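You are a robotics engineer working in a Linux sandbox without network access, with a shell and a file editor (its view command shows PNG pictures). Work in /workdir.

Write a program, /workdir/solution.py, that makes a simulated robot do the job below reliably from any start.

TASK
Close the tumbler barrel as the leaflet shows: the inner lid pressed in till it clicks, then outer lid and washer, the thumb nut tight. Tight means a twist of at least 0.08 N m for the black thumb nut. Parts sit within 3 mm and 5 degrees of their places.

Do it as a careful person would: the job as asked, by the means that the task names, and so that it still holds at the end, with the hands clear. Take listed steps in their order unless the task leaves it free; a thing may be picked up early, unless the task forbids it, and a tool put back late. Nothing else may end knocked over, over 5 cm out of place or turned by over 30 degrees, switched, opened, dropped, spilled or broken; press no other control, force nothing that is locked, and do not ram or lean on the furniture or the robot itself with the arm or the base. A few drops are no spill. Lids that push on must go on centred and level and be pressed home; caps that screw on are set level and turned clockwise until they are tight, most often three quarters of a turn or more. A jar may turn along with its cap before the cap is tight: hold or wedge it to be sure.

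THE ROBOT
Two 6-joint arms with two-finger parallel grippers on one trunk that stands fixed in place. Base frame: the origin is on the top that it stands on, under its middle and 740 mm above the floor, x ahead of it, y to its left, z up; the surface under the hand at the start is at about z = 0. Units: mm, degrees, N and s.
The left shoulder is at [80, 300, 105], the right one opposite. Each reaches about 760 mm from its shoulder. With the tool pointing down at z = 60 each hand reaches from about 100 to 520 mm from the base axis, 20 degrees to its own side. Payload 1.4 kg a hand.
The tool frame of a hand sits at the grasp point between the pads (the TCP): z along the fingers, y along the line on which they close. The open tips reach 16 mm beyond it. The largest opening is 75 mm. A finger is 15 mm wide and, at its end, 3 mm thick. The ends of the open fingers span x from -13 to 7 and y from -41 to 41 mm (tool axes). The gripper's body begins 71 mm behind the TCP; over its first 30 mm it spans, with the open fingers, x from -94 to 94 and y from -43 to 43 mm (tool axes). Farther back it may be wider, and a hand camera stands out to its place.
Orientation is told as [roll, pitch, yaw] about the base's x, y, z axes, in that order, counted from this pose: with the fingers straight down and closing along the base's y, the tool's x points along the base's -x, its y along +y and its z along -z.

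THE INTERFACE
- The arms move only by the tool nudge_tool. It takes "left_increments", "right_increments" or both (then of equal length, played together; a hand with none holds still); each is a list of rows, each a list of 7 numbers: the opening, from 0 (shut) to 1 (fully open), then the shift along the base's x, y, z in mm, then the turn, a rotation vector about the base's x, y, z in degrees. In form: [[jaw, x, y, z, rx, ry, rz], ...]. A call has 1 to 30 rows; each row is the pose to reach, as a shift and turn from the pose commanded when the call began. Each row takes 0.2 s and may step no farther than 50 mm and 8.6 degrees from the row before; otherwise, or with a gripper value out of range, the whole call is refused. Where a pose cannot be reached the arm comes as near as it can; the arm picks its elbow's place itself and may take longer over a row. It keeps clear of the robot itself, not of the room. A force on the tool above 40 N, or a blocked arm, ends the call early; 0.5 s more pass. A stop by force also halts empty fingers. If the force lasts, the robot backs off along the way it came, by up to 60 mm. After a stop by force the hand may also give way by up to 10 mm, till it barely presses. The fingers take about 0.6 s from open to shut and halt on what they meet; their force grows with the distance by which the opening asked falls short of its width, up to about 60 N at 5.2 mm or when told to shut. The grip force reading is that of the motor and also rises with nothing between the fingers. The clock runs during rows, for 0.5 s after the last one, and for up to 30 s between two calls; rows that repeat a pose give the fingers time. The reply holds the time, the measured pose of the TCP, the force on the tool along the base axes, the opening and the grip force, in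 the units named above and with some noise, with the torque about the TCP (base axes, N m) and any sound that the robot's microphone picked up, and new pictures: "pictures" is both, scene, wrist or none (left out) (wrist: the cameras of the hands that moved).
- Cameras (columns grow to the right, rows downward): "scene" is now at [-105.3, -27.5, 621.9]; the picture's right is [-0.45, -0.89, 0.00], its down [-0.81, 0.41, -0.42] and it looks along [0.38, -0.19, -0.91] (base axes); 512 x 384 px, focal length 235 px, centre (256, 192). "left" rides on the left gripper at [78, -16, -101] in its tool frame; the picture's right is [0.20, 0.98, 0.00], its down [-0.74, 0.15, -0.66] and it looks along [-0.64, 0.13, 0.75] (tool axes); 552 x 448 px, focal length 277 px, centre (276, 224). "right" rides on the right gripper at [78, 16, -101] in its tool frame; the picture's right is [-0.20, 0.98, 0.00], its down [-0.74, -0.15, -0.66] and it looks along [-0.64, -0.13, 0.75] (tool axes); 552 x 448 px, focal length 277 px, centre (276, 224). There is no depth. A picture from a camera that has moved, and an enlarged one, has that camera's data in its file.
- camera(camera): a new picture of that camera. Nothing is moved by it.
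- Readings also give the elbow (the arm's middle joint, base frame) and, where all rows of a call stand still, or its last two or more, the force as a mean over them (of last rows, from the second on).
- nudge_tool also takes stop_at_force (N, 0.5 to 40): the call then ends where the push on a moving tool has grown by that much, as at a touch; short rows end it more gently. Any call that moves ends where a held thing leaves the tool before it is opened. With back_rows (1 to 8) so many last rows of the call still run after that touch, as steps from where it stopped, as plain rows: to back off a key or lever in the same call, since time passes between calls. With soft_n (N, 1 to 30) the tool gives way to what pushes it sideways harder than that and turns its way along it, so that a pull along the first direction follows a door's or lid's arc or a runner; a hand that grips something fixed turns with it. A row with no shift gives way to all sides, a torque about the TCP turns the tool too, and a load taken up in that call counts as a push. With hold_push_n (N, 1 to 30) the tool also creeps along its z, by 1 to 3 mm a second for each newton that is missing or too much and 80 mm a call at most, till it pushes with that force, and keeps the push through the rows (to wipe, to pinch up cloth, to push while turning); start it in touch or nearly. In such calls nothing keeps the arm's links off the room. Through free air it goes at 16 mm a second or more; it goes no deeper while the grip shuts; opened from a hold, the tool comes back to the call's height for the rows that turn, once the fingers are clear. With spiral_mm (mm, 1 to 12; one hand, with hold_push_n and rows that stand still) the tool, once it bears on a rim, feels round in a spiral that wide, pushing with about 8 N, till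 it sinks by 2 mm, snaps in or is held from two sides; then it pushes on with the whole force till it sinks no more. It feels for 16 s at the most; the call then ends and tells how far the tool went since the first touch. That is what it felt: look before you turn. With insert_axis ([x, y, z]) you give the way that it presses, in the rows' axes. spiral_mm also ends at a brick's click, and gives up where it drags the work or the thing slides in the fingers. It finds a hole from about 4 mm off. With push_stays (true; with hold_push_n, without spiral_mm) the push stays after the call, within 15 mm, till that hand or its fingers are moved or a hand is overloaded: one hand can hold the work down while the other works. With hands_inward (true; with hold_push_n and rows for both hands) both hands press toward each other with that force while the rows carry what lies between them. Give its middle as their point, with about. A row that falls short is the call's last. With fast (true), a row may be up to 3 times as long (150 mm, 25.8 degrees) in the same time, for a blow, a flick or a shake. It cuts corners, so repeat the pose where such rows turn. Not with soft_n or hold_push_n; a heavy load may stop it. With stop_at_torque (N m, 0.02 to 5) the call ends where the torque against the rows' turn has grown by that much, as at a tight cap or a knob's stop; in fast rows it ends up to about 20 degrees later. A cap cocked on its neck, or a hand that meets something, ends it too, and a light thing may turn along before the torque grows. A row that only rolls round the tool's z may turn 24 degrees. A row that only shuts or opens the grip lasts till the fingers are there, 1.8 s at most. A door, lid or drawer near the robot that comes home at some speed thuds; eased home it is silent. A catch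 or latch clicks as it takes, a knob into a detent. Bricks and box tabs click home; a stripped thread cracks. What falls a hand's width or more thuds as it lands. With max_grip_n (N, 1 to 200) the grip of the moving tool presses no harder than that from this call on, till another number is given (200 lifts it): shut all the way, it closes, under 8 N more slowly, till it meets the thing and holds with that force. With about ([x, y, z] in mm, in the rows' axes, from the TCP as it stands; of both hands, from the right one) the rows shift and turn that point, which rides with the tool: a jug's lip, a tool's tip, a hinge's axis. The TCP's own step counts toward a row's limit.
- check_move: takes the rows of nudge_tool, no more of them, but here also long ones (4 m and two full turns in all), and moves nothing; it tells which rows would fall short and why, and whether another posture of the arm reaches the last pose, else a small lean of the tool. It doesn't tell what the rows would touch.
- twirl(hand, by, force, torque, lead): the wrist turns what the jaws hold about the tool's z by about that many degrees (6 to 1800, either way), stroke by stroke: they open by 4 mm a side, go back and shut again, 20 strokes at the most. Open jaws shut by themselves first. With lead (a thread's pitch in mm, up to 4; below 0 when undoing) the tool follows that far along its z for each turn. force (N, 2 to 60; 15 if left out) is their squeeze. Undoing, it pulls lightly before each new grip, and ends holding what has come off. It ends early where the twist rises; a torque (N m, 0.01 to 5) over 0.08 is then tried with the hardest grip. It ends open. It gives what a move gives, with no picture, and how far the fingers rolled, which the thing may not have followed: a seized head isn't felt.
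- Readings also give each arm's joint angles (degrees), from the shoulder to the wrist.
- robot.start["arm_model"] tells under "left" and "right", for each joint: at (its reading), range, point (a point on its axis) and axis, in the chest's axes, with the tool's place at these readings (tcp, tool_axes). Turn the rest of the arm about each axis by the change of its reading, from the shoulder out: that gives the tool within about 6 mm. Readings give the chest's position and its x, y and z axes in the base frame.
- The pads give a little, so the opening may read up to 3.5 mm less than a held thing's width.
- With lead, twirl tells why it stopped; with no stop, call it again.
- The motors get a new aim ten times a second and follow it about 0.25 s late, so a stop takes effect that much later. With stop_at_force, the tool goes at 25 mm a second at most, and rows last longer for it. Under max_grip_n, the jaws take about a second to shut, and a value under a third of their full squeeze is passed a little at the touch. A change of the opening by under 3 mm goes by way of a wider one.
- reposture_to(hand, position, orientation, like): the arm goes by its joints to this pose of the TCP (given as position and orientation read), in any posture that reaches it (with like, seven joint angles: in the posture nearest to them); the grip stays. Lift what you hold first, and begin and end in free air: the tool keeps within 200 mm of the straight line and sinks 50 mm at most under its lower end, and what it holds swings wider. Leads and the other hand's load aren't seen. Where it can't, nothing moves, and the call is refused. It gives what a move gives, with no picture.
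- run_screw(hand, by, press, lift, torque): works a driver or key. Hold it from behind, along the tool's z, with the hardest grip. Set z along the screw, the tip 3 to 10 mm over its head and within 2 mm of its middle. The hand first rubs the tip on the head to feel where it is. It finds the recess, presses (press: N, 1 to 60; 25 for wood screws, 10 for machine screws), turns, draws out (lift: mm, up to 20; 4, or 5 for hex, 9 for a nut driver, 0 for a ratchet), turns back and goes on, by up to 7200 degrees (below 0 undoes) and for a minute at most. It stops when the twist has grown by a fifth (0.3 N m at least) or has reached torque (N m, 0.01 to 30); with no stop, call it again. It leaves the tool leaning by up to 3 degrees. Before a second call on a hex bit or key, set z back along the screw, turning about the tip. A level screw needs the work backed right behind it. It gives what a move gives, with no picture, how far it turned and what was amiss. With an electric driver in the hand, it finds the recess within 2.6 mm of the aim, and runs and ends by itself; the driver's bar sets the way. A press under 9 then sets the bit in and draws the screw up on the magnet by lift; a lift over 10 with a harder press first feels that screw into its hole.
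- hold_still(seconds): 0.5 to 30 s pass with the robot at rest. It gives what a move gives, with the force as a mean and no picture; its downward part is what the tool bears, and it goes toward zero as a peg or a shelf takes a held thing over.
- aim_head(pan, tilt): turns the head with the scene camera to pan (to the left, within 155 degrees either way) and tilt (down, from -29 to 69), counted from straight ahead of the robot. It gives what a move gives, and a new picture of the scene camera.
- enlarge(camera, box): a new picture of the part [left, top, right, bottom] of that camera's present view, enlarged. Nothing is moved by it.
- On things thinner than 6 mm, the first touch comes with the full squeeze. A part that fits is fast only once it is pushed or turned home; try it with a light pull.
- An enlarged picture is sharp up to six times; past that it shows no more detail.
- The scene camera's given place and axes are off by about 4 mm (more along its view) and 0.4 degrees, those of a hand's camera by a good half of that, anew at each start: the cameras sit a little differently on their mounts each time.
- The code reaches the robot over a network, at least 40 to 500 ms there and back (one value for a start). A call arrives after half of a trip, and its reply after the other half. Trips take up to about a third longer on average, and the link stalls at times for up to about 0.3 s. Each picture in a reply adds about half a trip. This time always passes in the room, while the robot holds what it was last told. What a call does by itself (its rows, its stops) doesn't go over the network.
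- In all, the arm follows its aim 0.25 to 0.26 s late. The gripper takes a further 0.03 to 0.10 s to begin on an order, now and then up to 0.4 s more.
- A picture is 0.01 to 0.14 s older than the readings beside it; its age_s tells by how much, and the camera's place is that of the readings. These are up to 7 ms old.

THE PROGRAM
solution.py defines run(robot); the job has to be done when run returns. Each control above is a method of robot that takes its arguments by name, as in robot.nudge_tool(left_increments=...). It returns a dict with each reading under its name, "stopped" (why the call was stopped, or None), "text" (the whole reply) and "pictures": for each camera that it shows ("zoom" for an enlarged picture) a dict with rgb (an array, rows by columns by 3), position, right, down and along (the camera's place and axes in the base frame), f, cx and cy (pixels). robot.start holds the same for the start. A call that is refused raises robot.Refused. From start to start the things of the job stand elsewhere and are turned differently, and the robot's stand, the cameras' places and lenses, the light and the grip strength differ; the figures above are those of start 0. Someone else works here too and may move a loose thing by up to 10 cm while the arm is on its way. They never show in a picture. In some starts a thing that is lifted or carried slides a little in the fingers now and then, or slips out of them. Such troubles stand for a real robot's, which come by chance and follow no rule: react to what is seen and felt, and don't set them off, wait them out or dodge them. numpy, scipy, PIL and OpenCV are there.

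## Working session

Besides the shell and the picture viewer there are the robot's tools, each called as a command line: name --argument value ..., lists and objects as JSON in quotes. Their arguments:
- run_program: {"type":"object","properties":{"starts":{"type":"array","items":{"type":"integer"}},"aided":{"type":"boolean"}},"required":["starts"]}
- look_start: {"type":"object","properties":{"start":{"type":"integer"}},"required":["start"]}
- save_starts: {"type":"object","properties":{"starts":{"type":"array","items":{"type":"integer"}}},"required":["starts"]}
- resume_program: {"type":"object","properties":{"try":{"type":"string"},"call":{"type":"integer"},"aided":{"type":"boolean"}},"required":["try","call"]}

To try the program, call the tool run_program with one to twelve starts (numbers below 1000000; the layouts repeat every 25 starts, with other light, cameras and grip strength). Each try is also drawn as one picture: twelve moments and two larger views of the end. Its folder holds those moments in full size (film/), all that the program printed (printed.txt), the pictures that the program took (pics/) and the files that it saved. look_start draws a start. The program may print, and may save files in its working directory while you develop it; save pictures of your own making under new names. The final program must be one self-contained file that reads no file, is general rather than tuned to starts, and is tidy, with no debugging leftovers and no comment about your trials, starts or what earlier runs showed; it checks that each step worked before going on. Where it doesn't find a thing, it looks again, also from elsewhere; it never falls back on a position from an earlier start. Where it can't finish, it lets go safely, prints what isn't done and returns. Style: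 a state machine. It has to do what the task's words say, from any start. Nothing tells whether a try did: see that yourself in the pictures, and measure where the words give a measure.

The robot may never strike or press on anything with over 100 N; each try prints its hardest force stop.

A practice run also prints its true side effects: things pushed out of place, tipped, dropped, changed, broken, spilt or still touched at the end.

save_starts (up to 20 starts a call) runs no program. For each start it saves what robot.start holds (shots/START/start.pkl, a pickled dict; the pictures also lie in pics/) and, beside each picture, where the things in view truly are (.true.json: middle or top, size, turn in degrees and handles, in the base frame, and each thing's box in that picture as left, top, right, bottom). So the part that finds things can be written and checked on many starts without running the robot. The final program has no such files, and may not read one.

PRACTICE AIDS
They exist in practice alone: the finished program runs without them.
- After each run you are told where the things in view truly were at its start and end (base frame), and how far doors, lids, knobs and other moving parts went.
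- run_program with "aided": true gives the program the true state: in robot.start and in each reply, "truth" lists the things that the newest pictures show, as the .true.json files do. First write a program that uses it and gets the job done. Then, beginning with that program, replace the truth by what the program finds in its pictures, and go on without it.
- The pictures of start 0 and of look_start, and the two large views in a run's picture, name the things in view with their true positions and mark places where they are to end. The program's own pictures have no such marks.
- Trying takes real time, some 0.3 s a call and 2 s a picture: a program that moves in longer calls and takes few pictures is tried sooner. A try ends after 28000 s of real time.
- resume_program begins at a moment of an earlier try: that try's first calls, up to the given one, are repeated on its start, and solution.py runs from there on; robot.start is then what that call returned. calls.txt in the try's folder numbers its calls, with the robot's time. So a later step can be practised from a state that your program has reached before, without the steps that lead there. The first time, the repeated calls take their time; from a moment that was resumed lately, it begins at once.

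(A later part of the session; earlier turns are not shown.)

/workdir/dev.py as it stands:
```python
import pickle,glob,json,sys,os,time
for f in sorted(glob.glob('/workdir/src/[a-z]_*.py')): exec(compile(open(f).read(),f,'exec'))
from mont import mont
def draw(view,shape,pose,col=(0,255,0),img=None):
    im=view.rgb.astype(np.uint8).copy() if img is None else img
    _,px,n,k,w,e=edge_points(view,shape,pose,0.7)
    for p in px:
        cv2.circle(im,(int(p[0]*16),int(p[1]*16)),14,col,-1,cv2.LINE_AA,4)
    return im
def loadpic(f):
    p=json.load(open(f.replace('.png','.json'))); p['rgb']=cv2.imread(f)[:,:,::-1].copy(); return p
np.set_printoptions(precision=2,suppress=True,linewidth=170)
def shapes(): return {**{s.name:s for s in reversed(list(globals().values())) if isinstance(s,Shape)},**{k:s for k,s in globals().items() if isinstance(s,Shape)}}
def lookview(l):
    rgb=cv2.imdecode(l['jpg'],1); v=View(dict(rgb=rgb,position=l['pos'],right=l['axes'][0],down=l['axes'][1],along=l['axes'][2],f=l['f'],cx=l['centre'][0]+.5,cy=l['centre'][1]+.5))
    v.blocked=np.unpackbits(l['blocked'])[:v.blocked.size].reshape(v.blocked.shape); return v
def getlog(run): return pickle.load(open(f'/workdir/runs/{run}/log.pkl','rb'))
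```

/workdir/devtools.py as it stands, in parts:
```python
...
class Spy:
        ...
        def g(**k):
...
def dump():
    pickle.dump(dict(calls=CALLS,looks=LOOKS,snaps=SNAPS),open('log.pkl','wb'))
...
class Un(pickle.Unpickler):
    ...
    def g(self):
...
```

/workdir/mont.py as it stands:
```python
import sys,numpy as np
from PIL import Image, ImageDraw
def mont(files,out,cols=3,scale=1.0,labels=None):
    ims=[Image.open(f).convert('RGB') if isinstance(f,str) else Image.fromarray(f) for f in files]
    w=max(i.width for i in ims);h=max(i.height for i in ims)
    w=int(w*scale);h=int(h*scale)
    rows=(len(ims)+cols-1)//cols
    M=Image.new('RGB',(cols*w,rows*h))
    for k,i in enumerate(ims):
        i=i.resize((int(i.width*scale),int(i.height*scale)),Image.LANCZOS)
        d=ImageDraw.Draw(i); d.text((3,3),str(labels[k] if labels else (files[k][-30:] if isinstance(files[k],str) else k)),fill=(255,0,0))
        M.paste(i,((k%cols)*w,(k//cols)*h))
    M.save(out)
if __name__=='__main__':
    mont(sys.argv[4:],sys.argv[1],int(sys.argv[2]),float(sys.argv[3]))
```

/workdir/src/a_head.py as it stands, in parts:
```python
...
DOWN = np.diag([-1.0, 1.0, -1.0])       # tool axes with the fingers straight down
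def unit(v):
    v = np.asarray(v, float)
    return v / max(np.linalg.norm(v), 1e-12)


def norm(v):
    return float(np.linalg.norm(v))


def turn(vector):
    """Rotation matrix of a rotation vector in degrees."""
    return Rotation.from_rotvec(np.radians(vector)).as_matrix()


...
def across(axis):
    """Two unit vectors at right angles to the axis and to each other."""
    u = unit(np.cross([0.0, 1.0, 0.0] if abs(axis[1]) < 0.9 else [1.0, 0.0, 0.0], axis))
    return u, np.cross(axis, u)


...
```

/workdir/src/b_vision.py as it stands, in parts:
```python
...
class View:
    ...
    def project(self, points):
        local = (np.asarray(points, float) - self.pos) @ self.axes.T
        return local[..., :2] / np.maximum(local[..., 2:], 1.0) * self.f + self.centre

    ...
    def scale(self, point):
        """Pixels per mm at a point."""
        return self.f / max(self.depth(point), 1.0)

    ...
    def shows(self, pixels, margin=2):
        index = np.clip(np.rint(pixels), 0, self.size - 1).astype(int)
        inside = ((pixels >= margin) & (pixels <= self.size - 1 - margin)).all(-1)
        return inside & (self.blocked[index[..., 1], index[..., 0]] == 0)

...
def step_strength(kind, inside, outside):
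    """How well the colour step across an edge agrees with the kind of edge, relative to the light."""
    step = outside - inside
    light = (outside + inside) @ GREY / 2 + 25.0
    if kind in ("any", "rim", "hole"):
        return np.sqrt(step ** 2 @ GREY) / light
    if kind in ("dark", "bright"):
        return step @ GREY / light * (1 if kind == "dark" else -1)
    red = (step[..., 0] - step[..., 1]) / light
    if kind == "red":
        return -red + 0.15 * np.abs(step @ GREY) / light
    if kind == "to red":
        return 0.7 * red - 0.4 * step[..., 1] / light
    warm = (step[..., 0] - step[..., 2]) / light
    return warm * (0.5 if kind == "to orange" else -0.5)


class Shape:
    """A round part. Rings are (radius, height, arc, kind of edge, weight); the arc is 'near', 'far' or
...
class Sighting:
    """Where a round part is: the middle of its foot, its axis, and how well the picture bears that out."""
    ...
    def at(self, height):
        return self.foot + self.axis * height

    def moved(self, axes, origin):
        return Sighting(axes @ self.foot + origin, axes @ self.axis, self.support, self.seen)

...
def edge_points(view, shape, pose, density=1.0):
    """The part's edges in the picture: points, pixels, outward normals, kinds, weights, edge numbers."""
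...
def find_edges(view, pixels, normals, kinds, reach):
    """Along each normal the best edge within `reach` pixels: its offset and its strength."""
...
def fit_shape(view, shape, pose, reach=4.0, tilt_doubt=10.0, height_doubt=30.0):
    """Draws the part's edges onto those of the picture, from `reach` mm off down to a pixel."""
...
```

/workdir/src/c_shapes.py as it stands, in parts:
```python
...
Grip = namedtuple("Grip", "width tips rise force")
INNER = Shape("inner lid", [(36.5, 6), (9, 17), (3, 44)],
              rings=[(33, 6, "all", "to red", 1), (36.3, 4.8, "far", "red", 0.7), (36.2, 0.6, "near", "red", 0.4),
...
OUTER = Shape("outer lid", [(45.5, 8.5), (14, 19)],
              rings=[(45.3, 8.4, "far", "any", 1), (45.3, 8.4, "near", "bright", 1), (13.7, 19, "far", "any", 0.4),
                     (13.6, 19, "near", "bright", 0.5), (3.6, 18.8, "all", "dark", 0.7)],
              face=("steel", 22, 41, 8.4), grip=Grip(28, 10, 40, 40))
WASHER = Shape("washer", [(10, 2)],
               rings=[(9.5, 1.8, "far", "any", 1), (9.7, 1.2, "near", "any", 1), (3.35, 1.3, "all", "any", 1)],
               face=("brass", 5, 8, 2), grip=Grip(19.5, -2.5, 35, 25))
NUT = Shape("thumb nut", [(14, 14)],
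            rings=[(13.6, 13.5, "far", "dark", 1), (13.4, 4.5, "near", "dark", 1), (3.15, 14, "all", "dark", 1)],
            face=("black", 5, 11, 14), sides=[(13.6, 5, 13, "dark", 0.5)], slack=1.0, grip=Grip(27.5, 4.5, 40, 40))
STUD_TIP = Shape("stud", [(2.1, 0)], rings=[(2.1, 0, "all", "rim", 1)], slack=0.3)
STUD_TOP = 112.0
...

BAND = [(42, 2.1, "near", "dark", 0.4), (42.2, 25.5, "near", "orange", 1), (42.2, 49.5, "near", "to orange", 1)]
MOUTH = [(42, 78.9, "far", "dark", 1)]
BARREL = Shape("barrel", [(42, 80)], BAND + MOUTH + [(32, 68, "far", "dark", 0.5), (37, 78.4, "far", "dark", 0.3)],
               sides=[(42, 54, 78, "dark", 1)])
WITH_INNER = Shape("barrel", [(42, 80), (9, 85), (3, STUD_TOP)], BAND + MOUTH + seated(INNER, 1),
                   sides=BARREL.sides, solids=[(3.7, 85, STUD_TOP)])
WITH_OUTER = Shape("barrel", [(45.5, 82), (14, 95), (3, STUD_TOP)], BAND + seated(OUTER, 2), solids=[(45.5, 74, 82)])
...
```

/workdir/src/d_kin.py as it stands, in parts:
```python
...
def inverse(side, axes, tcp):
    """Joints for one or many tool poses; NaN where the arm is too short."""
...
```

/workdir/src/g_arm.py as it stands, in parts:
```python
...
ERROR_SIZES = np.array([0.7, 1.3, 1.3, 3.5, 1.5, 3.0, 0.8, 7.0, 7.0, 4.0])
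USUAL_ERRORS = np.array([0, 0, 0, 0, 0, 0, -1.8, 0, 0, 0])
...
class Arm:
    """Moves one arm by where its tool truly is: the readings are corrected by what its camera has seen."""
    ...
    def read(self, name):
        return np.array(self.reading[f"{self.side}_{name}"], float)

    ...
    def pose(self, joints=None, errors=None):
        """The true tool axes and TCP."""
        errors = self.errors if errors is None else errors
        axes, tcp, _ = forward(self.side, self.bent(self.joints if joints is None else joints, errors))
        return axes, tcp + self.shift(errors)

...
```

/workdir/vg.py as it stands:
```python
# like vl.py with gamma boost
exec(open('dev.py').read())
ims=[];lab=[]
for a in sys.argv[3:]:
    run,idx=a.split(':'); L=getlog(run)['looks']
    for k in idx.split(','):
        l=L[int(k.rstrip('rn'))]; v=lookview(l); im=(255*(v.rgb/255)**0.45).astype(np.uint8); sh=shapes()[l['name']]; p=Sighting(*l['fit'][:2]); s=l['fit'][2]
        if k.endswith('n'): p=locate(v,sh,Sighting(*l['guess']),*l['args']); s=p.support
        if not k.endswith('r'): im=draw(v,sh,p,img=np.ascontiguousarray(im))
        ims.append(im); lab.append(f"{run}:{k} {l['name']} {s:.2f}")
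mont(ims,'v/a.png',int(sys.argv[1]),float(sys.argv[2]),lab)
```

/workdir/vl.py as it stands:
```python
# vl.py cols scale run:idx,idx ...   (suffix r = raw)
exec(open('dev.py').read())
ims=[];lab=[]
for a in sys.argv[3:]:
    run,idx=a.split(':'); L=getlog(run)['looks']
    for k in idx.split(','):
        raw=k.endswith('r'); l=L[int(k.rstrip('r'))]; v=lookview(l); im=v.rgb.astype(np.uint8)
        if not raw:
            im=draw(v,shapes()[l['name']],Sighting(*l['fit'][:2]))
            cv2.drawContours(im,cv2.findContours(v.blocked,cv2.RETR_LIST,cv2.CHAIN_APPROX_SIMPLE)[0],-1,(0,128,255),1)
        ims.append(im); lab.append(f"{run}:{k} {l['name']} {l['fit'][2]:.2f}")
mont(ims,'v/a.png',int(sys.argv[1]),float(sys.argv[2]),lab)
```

View /workdir/v/a.png

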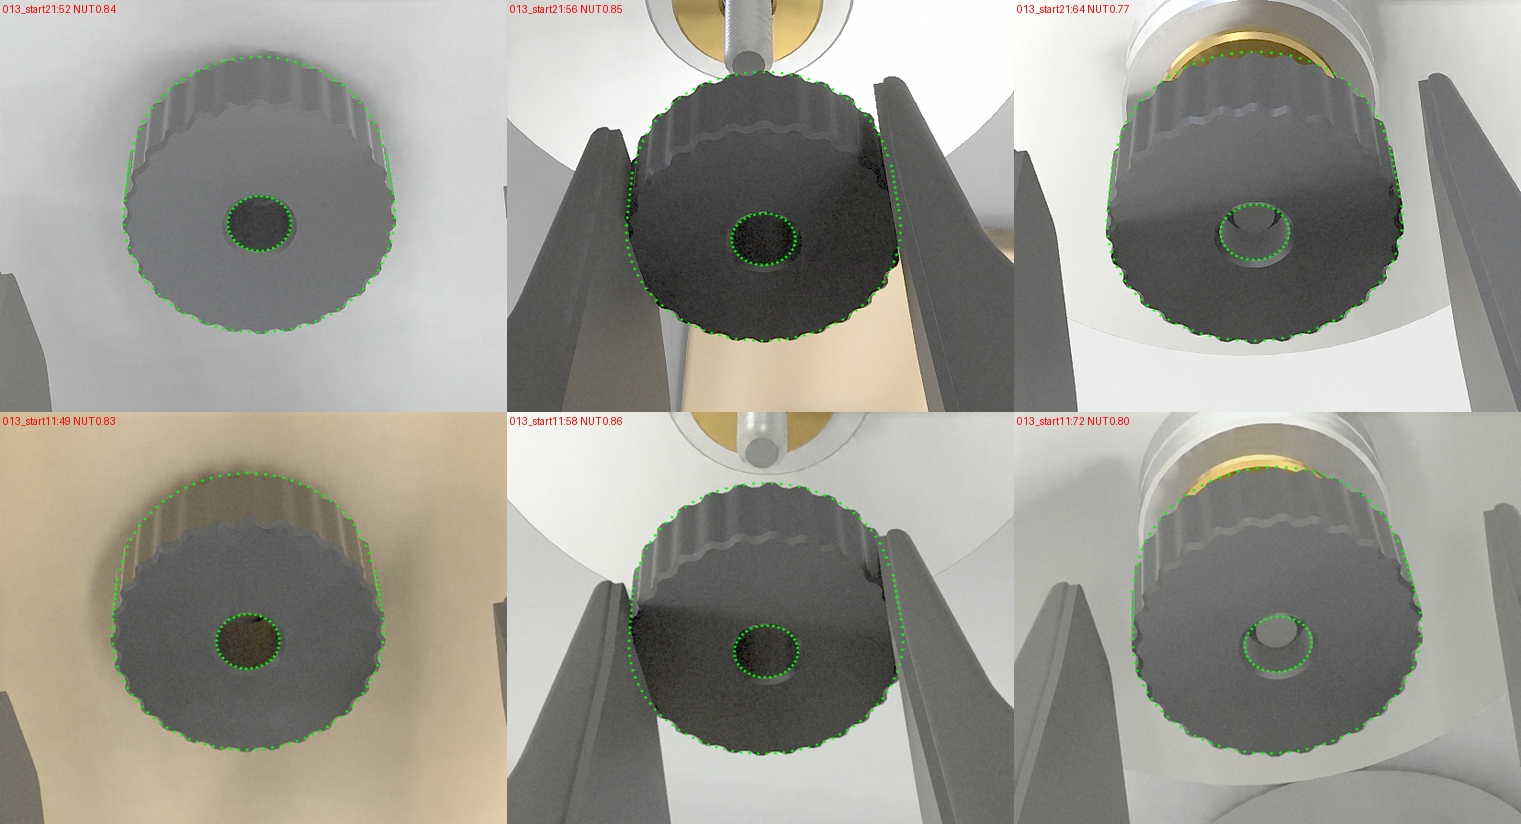

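```bash
cd /workdir && cat > cal2.py <<'EOF'
exec(open('dev.py').read())
TN={'BARREL':'tumbler barrel','WITH_INNER':'tumbler barrel','WITH_OUTER':'tumbler barrel','CLOSED':'tumbler barrel','INNER':'inner lid','OUTER':'outer lid','WASHER':'brass washer','NUT':'black thumb nut'}
def dataset(runs):
    D=[]
    for run in runs:
        G=getlog(run); C=G['calls']
        for i,l in enumerate(G['looks']):
            if l['pos'][2]>0 or l['name'] not in TN or l['fit'][2]<0.5: continue
            tr=None
            for c in C[:l['call']][::-1][:3]:
                tr={o['name']:o for o in c[2].get('truth') or []}.get(TN[l['name']])
                if tr: break
            D.append(dict(l,run=run,i=i,truth=tr,view=lookview(l)))
    return D
if __name__=='__main__':
    D=dataset(['013_start9','013_start11','013_start20','013_start21'])
    from collections import Counter
    print(Counter((d['name'],d['held'],d['truth'] is not None) for d in D))
    G=getlog('013_start21'); print([ (c[0],list(c[2])) for c in G['calls'][14:17]][-1])
    for d in D:
        if d['run']=='013_start21' and d['truth'] and d['i']<60:
            p=Sighting(*d['fit'][:2]).moved(*d['hand'][2:]); t=d['truth']; print(d['i'],d['name'],d['held'],p.foot-[*t['centre'][:2],t['foot_top_z'][0]],t['tilt'],round(norm(d['fit'][0]-d['pos'])))
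EOF
python3 cal2.py | cut -c1-250 | head -70
```

```text
Counter({('WITH_OUTER', False, True): 45, ('NUT', False, True): 36, ('WITH_INNER', False, True): 27, ('OUTER', False, True): 18, ('INNER', False, True): 17, ('WASHER', False, True): 15, ('OUTER', True, True): 14, ('NUT', True, True): 14, ('INNER', Tr
('enlarge', ['stopped', 'text', '2.12 times; it has an f, cx and cy of its own', 'truth'])
0 INNER False [-0.8   1.5   2.43] 0 199
1 BARREL False [-0.89 -2.4  -0.81] 0 236
2 OUTER False [ 0.98 -2.77  1.09] 0 175
3 INNER False [2.72 0.54 3.27] 0 192
4 INNER False [3.44 0.69 3.43] 0 162
5 INNER True [1.88 0.24 3.38] 0 146
6 INNER True [ 3.12 -3.95  5.6 ] 5 146
7 BARREL False [ 1.17 -3.92 -0.2 ] 0 262
8 INNER True [ 2.03 -1.34  2.27] 1 146
9 BARREL False [ 2.01 -0.36 -0.15] 0 239
10 WITH_INNER False [ 1.62 -0.67  0.37] 0 254
11 INNER False [ 1.33 -1.45  2.28] 0 189
12 WITH_INNER False [2.28 0.18 0.13] 0 233
13 WITH_INNER False [2.   0.25 0.11] 0 253
14 WITH_INNER False [ 2.26 -1.45  0.  ] 0 278
15 WITH_INNER False [ 1.53 -1.18  0.56] 0 293
16 OUTER False [ 1.32 -1.36  1.59] 0 171
17 OUTER False [ 1.33 -2.99  1.87] 0 152
18 OUTER True [ 0.81 -1.19  3.05] 1 147
19 OUTER True [-0.44  1.22  3.51] 2 148
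20 OUTER False [-0.01  2.08  0.98] 0 183
21 OUTER False [0.18 3.34 0.3 ] 0 164
22 OUTER True [0.81 1.7  0.43] 0 148
23 OUTER True [ 2.71 -3.45  9.33] 10 148
24 WITH_INNER False [ 1.65 -2.92 -0.49] 0 260
25 OUTER True [ 2.48 -1.59 -0.39] 1 148
26 WITH_INNER False [ 1.85 -1.38 -0.59] 0 263
27 WITH_OUTER False [ 1.35 -1.23 -1.13] 0 254
28 OUTER False [ 2.51 -1.04 -1.27] 0 185
29 WITH_OUTER False [ 2.25 -1.69 -1.58] 0 238
30 WITH_OUTER False [ 1.33 -0.58 -0.37] 0 261
31 WITH_OUTER False [ 1.56 -1.68 -0.82] 0 289
32 WITH_OUTER False [ 2.03 -1.25 -1.03] 0 299
33 WASHER False [ 1.26 -2.99  4.15] 0 164
34 WASHER False [ 2.12  1.61 -2.8 ] 0 158
35 WASHER True [ 2.33  0.82 -1.47] 0 138
36 WASHER True [-0.44 -1.88  3.29] 3 133
37 WITH_OUTER False [ 1.24 -2.53 -1.25] 0 270
38 WASHER True [ 0.8  -0.98  4.81] 2 132
39 WITH_OUTER False [ 3.66 -0.47 -1.1 ] 0 256
41 WITH_OUTER False [ 1.02 -2.13 -1.31] 0 258
42 WASHER False [ 3.11 -2.31 -2.45] 0 172
43 WITH_OUTER False [ 2.12 -0.57 -0.96] 0 240
44 WASHER False [-1.28 -2.04  5.27] 0 151
45 WITH_OUTER False [ 2.37 -2.55 -1.3 ] 0 245
46 WASHER False [1.82 2.1  5.09] 0 157
47 WITH_OUTER False [ 1.69 -0.71 -0.93] 0 279
48 WASHER False [ 3.39 -4.5   6.12] 0 188
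49 WITH_OUTER False [ 1.52 -1.19 -0.7 ] 0 301
50 WASHER False [ 0.55 -3.63  4.18] 0 217
51 NUT False [ 1.69 -0.44  4.27] 0 176
52 NUT False [1.56 0.24 0.17] 0 157
53 NUT True [ 1.57 -0.47 -1.03] 0 143
54 NUT True [ 2.41 -1.08  3.84] 6 143
55 WITH_OUTER False [ 2.51 -1.2  -1.2 ] 0 263
56 NUT True [ 1.87 -1.86  2.73] 1 143
57 WITH_OUTER False [ 1.87 -2.03 -1.77] 0 268
59 NUT True [ 2.51 -1.51  2.14] 4 144
```

```bash
cd /workdir && python3 - <<'EOF'
def sub(f,a,b,n=1):
    s=open(f).read(); assert a in s,(f,a); open(f,'w').write(s.replace(a,b) if n==0 else s.replace(a,b,n))
sub('src/b_vision.py','''    red = (step[..., 0]''','''    if kind in ("brass", "to brass"):
        return step[..., 2] / light * (1 if kind == "brass" else -1)
    red = (step[..., 0]''')
EOF
cat > cal3.py <<'EOF'
__name__='x'
exec(open('cal2.py').read())
RINGS=dict(
 foot=[42,2.1,"near","dark",.4], b1=[42.2,25.5,"near","orange",1], b2=[42.2,49.5,"near","to orange",1], mouth=[42,78.9,"far","dark",1],
 step=[32,68,"far","dark",.5], lip=[37,78.4,"far","dark",.3],
 idisc=[33.4,6,"all","to red",1], ifar=[36.5,4.8,"far","red",.7], inear=[36.5,.6,"near","red",.4], ih0=[9,6,"near","dark",.6], ih1=[9,16.8,"near","bright",.6],
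 ofar=[45.2,8,"far","rim",1], onear=[45,8,"near","rim",1], hubf=[13.5,19,"far","rim",.4], hubn=[13.4,19,"near","rim",.5], ohole=[3.9,19,"all","dark",.7],
 wfar=[10,1.4,"far","brass",1], wnear=[10,.6,"near","brass",1], whn=[3.3,1.4,"near","to brass",.7], whf=[3.3,.6,"far","to brass",.7],
 nfar=[14,13.4,"far","dark",1], nnear=[14,4.5,"near","dark",1], nhole=[3.2,13.8,"all","dark",.7])
if os.path.exists('rings.json') and len(sys.argv)>2: RINGS.update(json.load(open('rings.json')))
NOM={k:np.array(v[:2],float) for k,v in RINGS.items()}
B3=[('foot',0),('b1',0),('b2',0)]
USE=dict(BARREL=B3+[('mouth',0),('step',0),('lip',0)],WITH_INNER=B3+[('mouth',0),('idisc',68)],WITH_OUTER=B3+[('ofar',74),('onear',74)],
 INNER=[(k,0) for k in('idisc','ifar','inear','ih0','ih1')],OUTER=[(k,0) for k in('ofar','onear','hubf','hubn','ohole')],WASHER=[(k,0) for k in('wfar','wnear','whn','whf')],NUT=[(k,0) for k in('nfar','nnear','nhole')])
USE['CLOSED']=USE['WITH_OUTER']; KEYS=list(RINGS); SH=shapes()
def build():
    for n,u in USE.items(): SH[n].rings=[(RINGS[k][0],RINGS[k][1]+dz,*RINGS[k][2:]) for k,dz in u]
    NUT.sides=[(RINGS['nfar'][0],6,12.5,'dark',.5)]
runs=['013_start9','013_start11','013_start20','013_start21']
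D=[d for d in dataset(runs) if d['truth']]
for d in D: d['pose']=Sighting(*d['fit'][:2]); d['arm']=(d['run'],d['hand'][0])
arms={}
for k in dict.fromkeys(d['arm'] for d in D):
    a=Arm.__new__(Arm); a.side=k[1]; st=getlog(k[0])['calls'][0][2]; a.reading=st
    st=pickle.load(open(f"shots/{int(k[0].split('start')[1])}/start.pkl",'rb')); a.reading=st; a.first_joints=a.joints; a.errors=USUAL_ERRORS.copy(); arms[k]=a
AK=list(arms); NG=2*len(KEYS)+10*len(AK)
for it in range(int(sys.argv[1])):
    build(); H=np.zeros((NG,NG)); g=np.zeros(NG); rep=[]
    for i,k in enumerate(KEYS):
        w=1/.35**2; H[2*i,2*i]+=w; H[2*i+1,2*i+1]+=w; g[2*i:2*i+2]+=w*(NOM[k]-RINGS[k][:2])
    for i,k in enumerate(AK):
        s=slice(2*len(KEYS)+10*i,2*len(KEYS)+10*i+10); H[s,s]+=np.diag(ERROR_SIZES**-2.); g[s]+=(USUAL_ERRORS-arms[k].errors)/ERROR_SIZES**2
    for d in D:
        sh,v=SH[d['name']],d['view']; partial=d['args'][1:2]==(0.1,)
        if partial: continue
        p=d['pose']=fit_shape(v,sh,d['pose'],1.5,10,30)
        if p.support<.5: continue
        pts,px,nr,kinds,w,e=edge_points(v,sh,p); ok=v.shows(px,3); pts,px,nr,kinds,w,e=[x[ok] for x in(pts,px,nr,kinds,w,e)]
        sc=v.scale(p.foot); fine=max(2,sh.slack*sc); off,stg=find_edges(v,px,nr,kinds,fine*1.3)
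        u,vv=across(p.axis); piv=p.at(sh.shoulder); Jf=lambda m:((v.project(pts+.01*m)-px)*nr).sum(1)*100
        J=np.zeros((len(pts),5+NG))
        for c,m in enumerate([*np.eye(3),np.cross(np.radians(u),pts-piv),np.cross(np.radians(vv),pts-piv)]): J[:,c]=Jf(m)
        rad=pts-p.foot; rad-=np.outer(rad@p.axis,p.axis); rad/=np.linalg.norm(rad,axis=1,keepdims=True); jr,jz=Jf(rad),Jf(p.axis)
        for c,(k,dz) in enumerate(USE[d['name']]):
            r=e==c; J[r,5+2*KEYS.index(k)]=jr[r]; J[r,6+2*KEYS.index(k)]=jz[r]
        if sh is NUT: r=e>=3; J[r,5+2*KEYS.index('nfar')]=jr[r]
        W=w*np.clip(stg/.12,0,1)/(1+(off/(.4*fine))**2)**2/(fine*.8)**2
        # truth
        t=d['truth']; a=arms[d['arm']]; q=d['hand'][1]; hgt={'BARREL':80,'WITH_INNER':80,'WITH_OUTER':80,'CLOSED':80}.get(d['name'],t['size'][2])
        def f(x,err):
            R=turn(x[3]*u+x[4]*vv); pp=Sighting(piv+R@(p.foot-piv)+x[:3],R@p.axis).moved(*a.pose(q,err))
            return np.r_[pp.at(hgt/2)-[*t['centre'][:2],(sum(t['foot_top_z'])/2+t['centre'][2])/2 if t['tilt'] else t['foot_top_z'][0]+hgt/2],np.degrees(pp.axis[:2])]
        r0=f(np.zeros(5),a.errors); J2=np.zeros((5,5+NG)); s=5+2*len(KEYS)+10*AK.index(d['arm'])
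        for c in range(5): J2[:,c]=(f(np.eye(5)[c]*.01,a.errors)-r0)*100
        for c in range(10): J2[:,s+c]=(f(np.zeros(5),a.errors+np.eye(10)[c]*.01)-r0)*100
        sg=np.array([.8,.8,.8,.7,.7]) if t['tilt']==0 else np.array([1,1,1,20,20])
        W2=1/sg**2/(1+(it>0)*(r0/sg/3)**2)
        A=(J.T*W)@J+(J2.T*W2)@J2; b=(J.T*W)@off-(J2.T*W2)@r0; K=A[5:,:5]@np.linalg.inv(A[:5,:5])
        H+=A[5:,5:]-K@A[:5,5:]; g+=b[5:]-K@b[:5]
        R,o=a.pose(q); los=unit(R@(piv-v.pos)); rep.append((d['name'],d['held'],r0[:3]@los,norm(np.cross(r0[:3],los)),norm(r0[3:]) if t['tilt']==0 else np.nan,p.support)); d['res']=rep[-1]
    x=np.linalg.solve(H,g)
    for i,k in enumerate(KEYS): RINGS[k][0]+=x[2*i]; RINGS[k][1]+=x[2*i+1]
    for i,k in enumerate(AK): arms[k].errors+=x[2*len(KEYS)+10*i:][:10]
for k in dict.fromkeys((r[0],r[1]) for r in rep):
    R=np.array([r[2:] for r in rep if r[:2]==k]); print(k,len(R),f'depth {R[:,0].mean():.2f}+-{R[:,0].std():.2f} across {R[:,1].mean():.2f} tilt {np.nanmean(R[:,2]):.2f} sup {R[:,3].mean():.2f}')
print({k:(round(v[0],2),round(v[1],2)) for k,v in json.loads(json.dumps(RINGS)).items()})
for k,a in arms.items(): print(k,a.errors)
json.dump(RINGS,open('rings.json','w'))
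pickle.dump([(d['run'],d['i'],d.get('res'),d['pose'].foot,d['pose'].axis) for d in D],open('cal3.pkl','wb'))
EOF
time python3 cal3.py 5 2>&1 | grep -v Warn
```

```text
('INNER', False) 17 depth 0.42+-0.87 across 0.88 tilt 0.45 sup 0.86
('OUTER', False) 18 depth 0.22+-1.04 across 0.98 tilt 0.53 sup 0.85
('BARREL', False) 8 depth -0.11+-0.44 across 0.68 tilt 0.55 sup 0.93
('INNER', True) 12 depth 0.13+-0.69 across 1.04 tilt 0.52 sup 0.85
('WITH_INNER', False) 24 depth -0.25+-0.56 across 0.66 tilt 0.57 sup 0.95
('OUTER', True) 14 depth -0.17+-0.89 across 0.96 tilt 0.50 sup 0.75
('WITH_OUTER', False) 45 depth 0.33+-0.61 across 0.78 tilt 0.45 sup 0.81
('WASHER', False) 15 depth 0.93+-2.61 across 0.90 tilt 4.32 sup 0.75
('WASHER', True) 6 depth -0.37+-1.04 across 0.81 tilt 0.45 sup 0.94
('NUT', False) 36 depth -0.29+-0.84 across 0.55 tilt 0.71 sup 0.79
('NUT', True) 14 depth 0.55+-1.07 across 0.85 tilt 1.03 sup 0.87
{'foot': (42.05, 1.6), 'b1': (42.37, 25.26), 'b2': (42.14, 49.54), 'mouth': (41.98, 78.47), 'step': (31.9, 67.63), 'lip': (36.94, 78.14), 'idisc': (33.23, 6.71), 'ifar': (36.58, 5.47), 'inear': (36.4, 0.92), 'ih0': (8.96, 6.55), 'ih1': (8.93, 17.38), 'ofar': (45.19, 7.72), 'onear': (45.21, 7.87), 'hubf': (13.45, 18.91), 'hubn': (13.52, 18.83), 'ohole': (3.95, 18.87), 'wfar': (9.94, 1.52), 'wnear': (9.95, 0.55), 'whn': (3.22, 1.25), 'whf': (3.31, 0.73), 'nfar': (14.13, 13.36), 'nnear': (14.07, 4.5), 'nhole': (3.34, 13.59)}
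('013_start9', 'right') [ 0.95 -0.33  0.47  1.1  -2.52  0.46 -0.89  0.3  -0.69 -0.02]
('013_start11', 'right') [ 0.21 -0.19  0.29 -0.52  0.32 -0.08 -1.29  0.04  1.19 -2.53]
('013_start20', 'left') [-0.09  1.06  0.5   2.61  0.63 -0.19 -1.3  -0.12  2.75 -1.56]
('013_start21', 'right') [-0.11 -0.15  1.25 -1.08 -0.52 -1.43 -1.16  0.28 -0.16 -0.38]
real	0m51.421s
user	1m33.406s
sys	0m4.200s
```

```bash
cd /workdir && python3 - <<'EOF'
s=open('src/c_shapes.py').read()
a=s.index('INNER = Shape'); b=s.index('STUD_TIP =')
s=s[:a]+'''INNER = Shape("inner lid", [(36.5, 7), (9, 18), (3, 44)],
              rings=[(33.25, 6.7, "all", "to red", 1), (36.55, 5.5, "far", "red", 0.7), (36.4, 0.9, "near", "red", 0.4),
                     (9, 6.6, "near", "dark", 0.6), (9, 17.4, "near", "bright", 0.6)],
              face=("steel", 14, 29, 7), solids=[(9, 7, 18), (3.7, 18, 44)], grip=Grip(18, 8.5, 55, 40))
OUTER = Shape("outer lid", [(45.5, 8), (14, 19)],
              rings=[(45.2, 7.7, "far", "rim", 1), (45.2, 7.9, "near", "rim", 1), (13.45, 18.9, "far", "rim", 0.4),
                     (13.5, 18.85, "near", "rim", 0.5), (3.95, 18.9, "all", "dark", 0.7)],
              face=("steel", 22, 41, 8), grip=Grip(28, 10, 40, 40))
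WASHER = Shape("washer", [(10, 2)],
               rings=[(9.95, 1.5, "far", "brass", 1), (9.95, 0.55, "near", "brass", 1),
                      (3.25, 1.3, "near", "to brass", 0.7), (3.3, 0.7, "far", "to brass", 0.7)],
               face=("brass", 5, 8, 2), grip=Grip(19.5, -2.0, 35, 25))
NUT = Shape("thumb nut", [(14.4, 14)],
            rings=[(14.1, 13.4, "far", "dark", 1), (14.1, 4.5, "near", "dark", 1), (3.35, 13.6, "all", "dark", 0.7)],
            face=("black", 5, 11, 14), sides=[(14.1, 6, 12.5, "dark", 0.5)], slack=1.0, grip=Grip(27.5, 4.5, 40, 40))
'''+s[b:]
s=s.replace('[(42, 2.1, "near", "dark", 0.4), (42.2, 25.5, "near", "orange", 1), (42.2, 49.5,','[(42, 1.6, "near", "dark", 0.4), (42.35, 25.3, "near", "orange", 1), (42.15, 49.5,')
s=s.replace('(42, 78.9, "far"','(42, 78.5, "far"').replace('(32, 68, "far", "dark", 0.5), (37, 78.4,','(32, 67.7, "far", "dark", 0.5), (37, 78.2,')
open('src/c_shapes.py','w').write(s)
import pickle,numpy as np
for r,i,res,f,a in pickle.load(open('cal3.pkl','rb')):
    if res and res[0]=='WASHER': print(r,i,res[1],np.round(res[2:],2))
EOF
python3 vg.py 4 0.68 013_start21:33n,34n,42n,44n 013_start11:30n,31n,39n,45n
```

```text
013_start9 31 False [ 0.63  1.53 48.53  0.73]
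013_start11 30 False [3.76 2.12 1.58 0.82]
013_start11 31 False [4.78 2.14 2.   0.75]
013_start11 32 True [1.75 1.73 0.62 0.93]
013_start11 33 True [-1.29  0.26   nan  0.89]
013_start11 35 True [-1.07  0.43   nan  0.96]
013_start11 39 False [-1.36  0.16  2.46  0.67]
013_start11 41 False [-1.35  0.6   1.12  0.74]
013_start11 43 False [-1.35  0.31  0.57  0.69]
013_start11 45 False [0.41 0.61 0.73 0.76]
013_start11 47 False [-0.64  1.25  0.78  0.72]
013_start21 33 False [2.43 0.31 2.25 0.84]
013_start21 34 False [8.   1.25 2.39 0.79]
013_start21 35 True [-1.03  0.73  0.27  0.91]
013_start21 36 True [-0.62  0.2    nan  0.97]
013_start21 38 True [0.02 1.52  nan 0.97]
013_start21 42 False [-1.31  1.06  0.54  0.76]
013_start21 44 False [-0.46  0.36  0.42  0.78]
013_start21 46 False [0.01 0.63 0.38 0.76]
013_start21 48 False [0.31 0.69 0.6  0.66]
013_start21 50 False [0.08 0.53 0.5  0.75]
```

View /workdir/v/a.png

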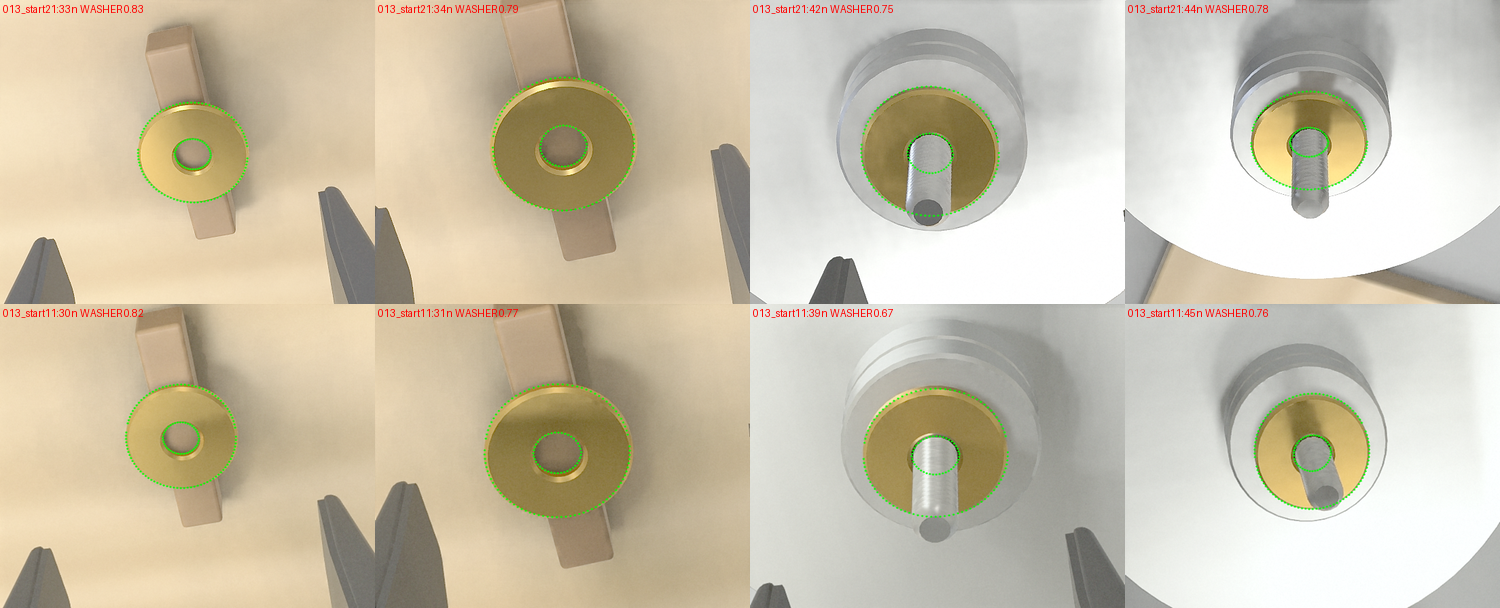

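```bash
cd /workdir && cat > lag.py <<'EOF'
exec(open('dev.py').read())
def track(run,side):
    C=getlog(run)['calls']; st=pickle.load(open(f"shots/{int(run.split('start')[1])%25}/start.pkl",'rb'))
    def rp(r): return Rotation.from_euler("xyz",r[side+'_orientation'],degrees=True).as_matrix()@DOWN,np.array(r[side+'_position'],float)
    first=[c[2] for c in C if side+'_position' in c[2]][0]
    A,p=rp(first if side=='right' else st); out=[]; prev=inverse(side,A,p)
    for i,(n,k,r) in enumerate(C):
        rows=k.get(side+'_increments')
        if not rows or 'refused' in r: continue
        qs=np.array([inverse(side,A,p)]+[inverse(side,turn(x[4:])@A,p+x[1:4]) for x in rows])
        A,p=turn(rows[-1][4:])@A,p+rows[-1][1:4]
        q=inverse(side,*rp(r))
        if r['stopped'] or 'spiral_mm' in k: break
        out.append((i+1,qs,q,q-prev,r[side+'_ft_force'])); prev=q
    return out
if __name__=='__main__':
  for run,side in (('013_start21','right'),('013_start11','right')):
    for i,qs,q,dq,F in track(run,side)[:30]:
        if np.abs(qs[-1]-qs[0]).max()>0: print(i,len(qs)-1,'dcmd',(qs[-1]-qs[0]).round(1),'cmd-read',(qs[-1]-q).round(2))
    print()
EOF
python3 lag.py | sed 's/  */ /g'
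```

```text
4 10 dcmd [ -0.5 -51.6 11.7 3.2 -0.3 50.4] cmd-read [-0.24 0.28 -0.23 0.38 0.2 0.43]
12 11 dcmd [ 33.3 38.7 15. -24.6 -1.6 6.4] cmd-read [ 0.16 0.43 0.19 -0.15 -0.18 0.14]
14 20 dcmd [-16.6 -27. 14.7 13.9 -4.4 -91.8] cmd-read [ 0.11 0.05 0.32 -0.14 -0.07 -0.18]
16 12 dcmd [ 0.6 58.7 -56.9 -11.6 4.7 -76.1] cmd-read [ 0.39 0.33 -0.13 0.15 0.17 -0.39]
19 21 dcmd [ 12.6 -17.4 20.3 12.8 2.5 112.5] cmd-read [ 0.31 -0.55 0.36 0.26 0.11 -0.04]
21 5 dcmd [ 0.4 -1.2 10.4 -10.6 0. -0.3] cmd-read [ 0.39 -0.31 0.05 -0.18 0.01 -0.18]
23 2 dcmd [ 0.1 0.8 1.3 -2.7 -0.1 -0.5] cmd-read [ 0.33 0.3 0.19 -0.37 -0.04 -0.22]
24 2 dcmd [-0. 0.5 0.1 -0.1 -0. -0. ] cmd-read [ 0.28 0.7 -0.39 0.14 -0.06 -0.24]
25 2 dcmd [-0.1 0.4 -0.4 0.3 -0. -0. ] cmd-read [ 0.22 0.34 -0.25 0.19 -0.08 -0.27]
26 2 dcmd [-0.1 -0.2 0. 0.1 -0. -0. ] cmd-read [ 0.36 0.16 -0.31 0.41 -0.1 -0.39]
27 2 dcmd [ 0.1 -0.2 -0. 0.2 -0. -0.1] cmd-read [ 0.26 0.01 -0.27 0.39 -0.13 -0.39]
28 2 dcmd [-0.1 -0.2 0. 0. -0. -0. ] cmd-read [ 0.27 -0.17 -0.1 0.19 -0.15 -0.48]
29 2 dcmd [ 0. -0. 0.6 -0.7 -0. -0.1] cmd-read [ 0.39 -0.16 0.18 -0.35 -0.17 -0.17]
30 2 dcmd [ 0.1 0.1 0.5 -0.8 -0. 0.2] cmd-read [ 0.17 -0.03 0.29 -0.43 0. -0.08]
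31 2 dcmd [-0.1 0.1 0.2 -0.2 0.1 0.1] cmd-read [-0.07 0.04 0.03 -0.19 0.12 0.06]
33 4 dcmd [ 0. -1.5 -5.8 7.4 -0. -0. ] cmd-read [ 0.13 -0.62 -0.45 0.55 0.22 -0.04]
34 2 dcmd [-0.1 -0.4 -0.5 0.6 0.1 0. ] cmd-read [-0.09 -0.42 -0.31 0.61 0.29 -0. ]
36 8 dcmd [-21.5 -34.8 22.3 9.2 -4. 14.9] cmd-read [-0.07 -0.48 0.22 0.37 -0.27 0.07]
39 4 dcmd [ 12.3 2.3 4.7 -2.3 2.9 -17.3] cmd-read [ 0.11 0.15 -0.01 -0.09 0.26 -0.36]
42 3 dcmd [ 0.5 1.1 2.8 -4.1 0.5 -0.8] cmd-read [ 0.27 0.06 0.13 -0.09 0.27 -0.37]
43 2 dcmd [ 0.1 -0.1 0.1 0. 0. -0. ] cmd-read [ 0.3 -0.13 -0.08 -0.05 0.26 -0.29]
44 2 dcmd [ 0.1 -0.2 -0.1 0. -0. 0.1] cmd-read [ 0.31 -0.28 -0.21 -0.03 0.25 -0.18]
45 2 dcmd [ 0. -0.2 -0.1 0. -0. 0.1] cmd-read [ 0.34 -0.43 -0.32 0.08 0.24 -0.1 ]
46 2 dcmd [ 0. -0.1 -0.1 0.1 -0. 0.1] cmd-read [ 0.25 -0.53 -0.32 0.19 0.25 -0.1 ]
47 2 dcmd [-0.1 -0.1 -0. 0.1 0. 0. ] cmd-read [ 0.19 -0.63 -0.33 0.27 0.25 -0.08]
48 2 dcmd [-0.1 -0.1 -0. 0.1 0. 0. ] cmd-read [ 0.12 -0.62 -0.36 0.35 0.26 -0.05]

4 10 dcmd [ -0.5 -51.6 11.6 3.2 -0.4 50.5] cmd-read [-0.24 0.19 -0.18 0.5 0.2 0.45]
12 9 dcmd [ 21.4 17.7 35.6 -18.1 15.3 22.8] cmd-read [ 0.33 0.53 -0.25 -0.05 0.21 -0.2 ]
14 11 dcmd [ 46.1 -1.3 -9.9 10.6 -15.9 -75.8] cmd-read [ 0.36 0.42 0.13 -0.42 -0.44 -0.33]
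17 20 dcmd [-62.3 31.6 -20. -7.9 -19. -78.1] cmd-read [-0.1 0.18 -0.08 -0.29 -0.19 -0.22]
20 16 dcmd [ 23.6 -22.3 21.5 -2.2 19.9 82.3] cmd-read [ 0.17 0.01 -0.05 0.01 0.31 0.19]
22 5 dcmd [ 1.3 2.1 7.2 -9.2 -0.1 -1.1] cmd-read [ 0.25 0.34 0.1 -0.43 0.19 -0.06]
24 3 dcmd [ 0. 1.3 1.7 -3. -0.1 -0.2] cmd-read [ 0.03 0.61 -0.16 -0.25 0.14 -0.01]
25 2 dcmd [-0.2 0.2 -0.2 0.1 -0. 0. ] cmd-read [ 0.05 0.57 -0.28 -0.14 0.1 -0.05]
26 2 dcmd [-0. 0.3 0.3 -0.6 -0. -0. ] cmd-read [-0.01 0.54 -0.07 -0.13 0.07 -0.04]
27 2 dcmd [-0. 0.1 0.3 -0.3 -0. -0. ] cmd-read [-0.09 0.22 -0.01 -0.22 0.03 -0.01]
29 4 dcmd [ 0. -2.4 -5.8 8.2 0. -0. ] cmd-read [ 0.07 -0.18 -0.72 0.79 0.13 -0.07]
30 2 dcmd [ 0.1 -0.2 -0.6 0.7 0. -0.1] cmd-read [ 0.09 -0.39 -0.51 0.54 0.13 -0.01]
32 10 dcmd [ 31.7 -12. -7.3 12.8 -2.9 11.1] cmd-read [-0.08 0.31 -0.09 0.33 -0.16 0.15]
35 3 dcmd [ 10. 5.9 1.3 -0. 2.2 -10.4] cmd-read [ 0.03 0.34 -0.12 0.06 0.35 -0.09]
38 3 dcmd [ 0.3 0.3 3.1 -3.6 0.4 -0.4] cmd-read [ 0.04 0.29 0.03 -0.28 0.43 -0.25]
39 2 dcmd [ 0. -0. 0.1 -0.3 0.1 -0.1] cmd-read [ 0.22 0.15 0.15 -0.44 0.29 -0.04]
40 2 dcmd [ 0.1 -0.1 0.6 -0.7 -0.1 0.1] cmd-read [ 0.02 0.04 0.24 -0.49 0.21 0. ]
41 2 dcmd [-0.1 -0.1 0.6 -0.6 -0.1 0.1] cmd-read [-0.05 -0. 0.76 -0.96 0.13 0.04]
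42 2 dcmd [-0. 0.1 0.5 -0.6 -0. 0. ] cmd-read [-0.02 0.08 1.14 -1.42 0.13 0. ]
43 2 dcmd [-0. 0.1 0.5 -0.6 -0. 0. ] cmd-read [-0.04 0.19 1.5 -1.89 0.23 0.03]
44 2 dcmd [ 0. -0.1 -1.3 1.4 0. -0. ] cmd-read [ 0.02 0.01 0.34 -0.65 0.23 -0.14]
```

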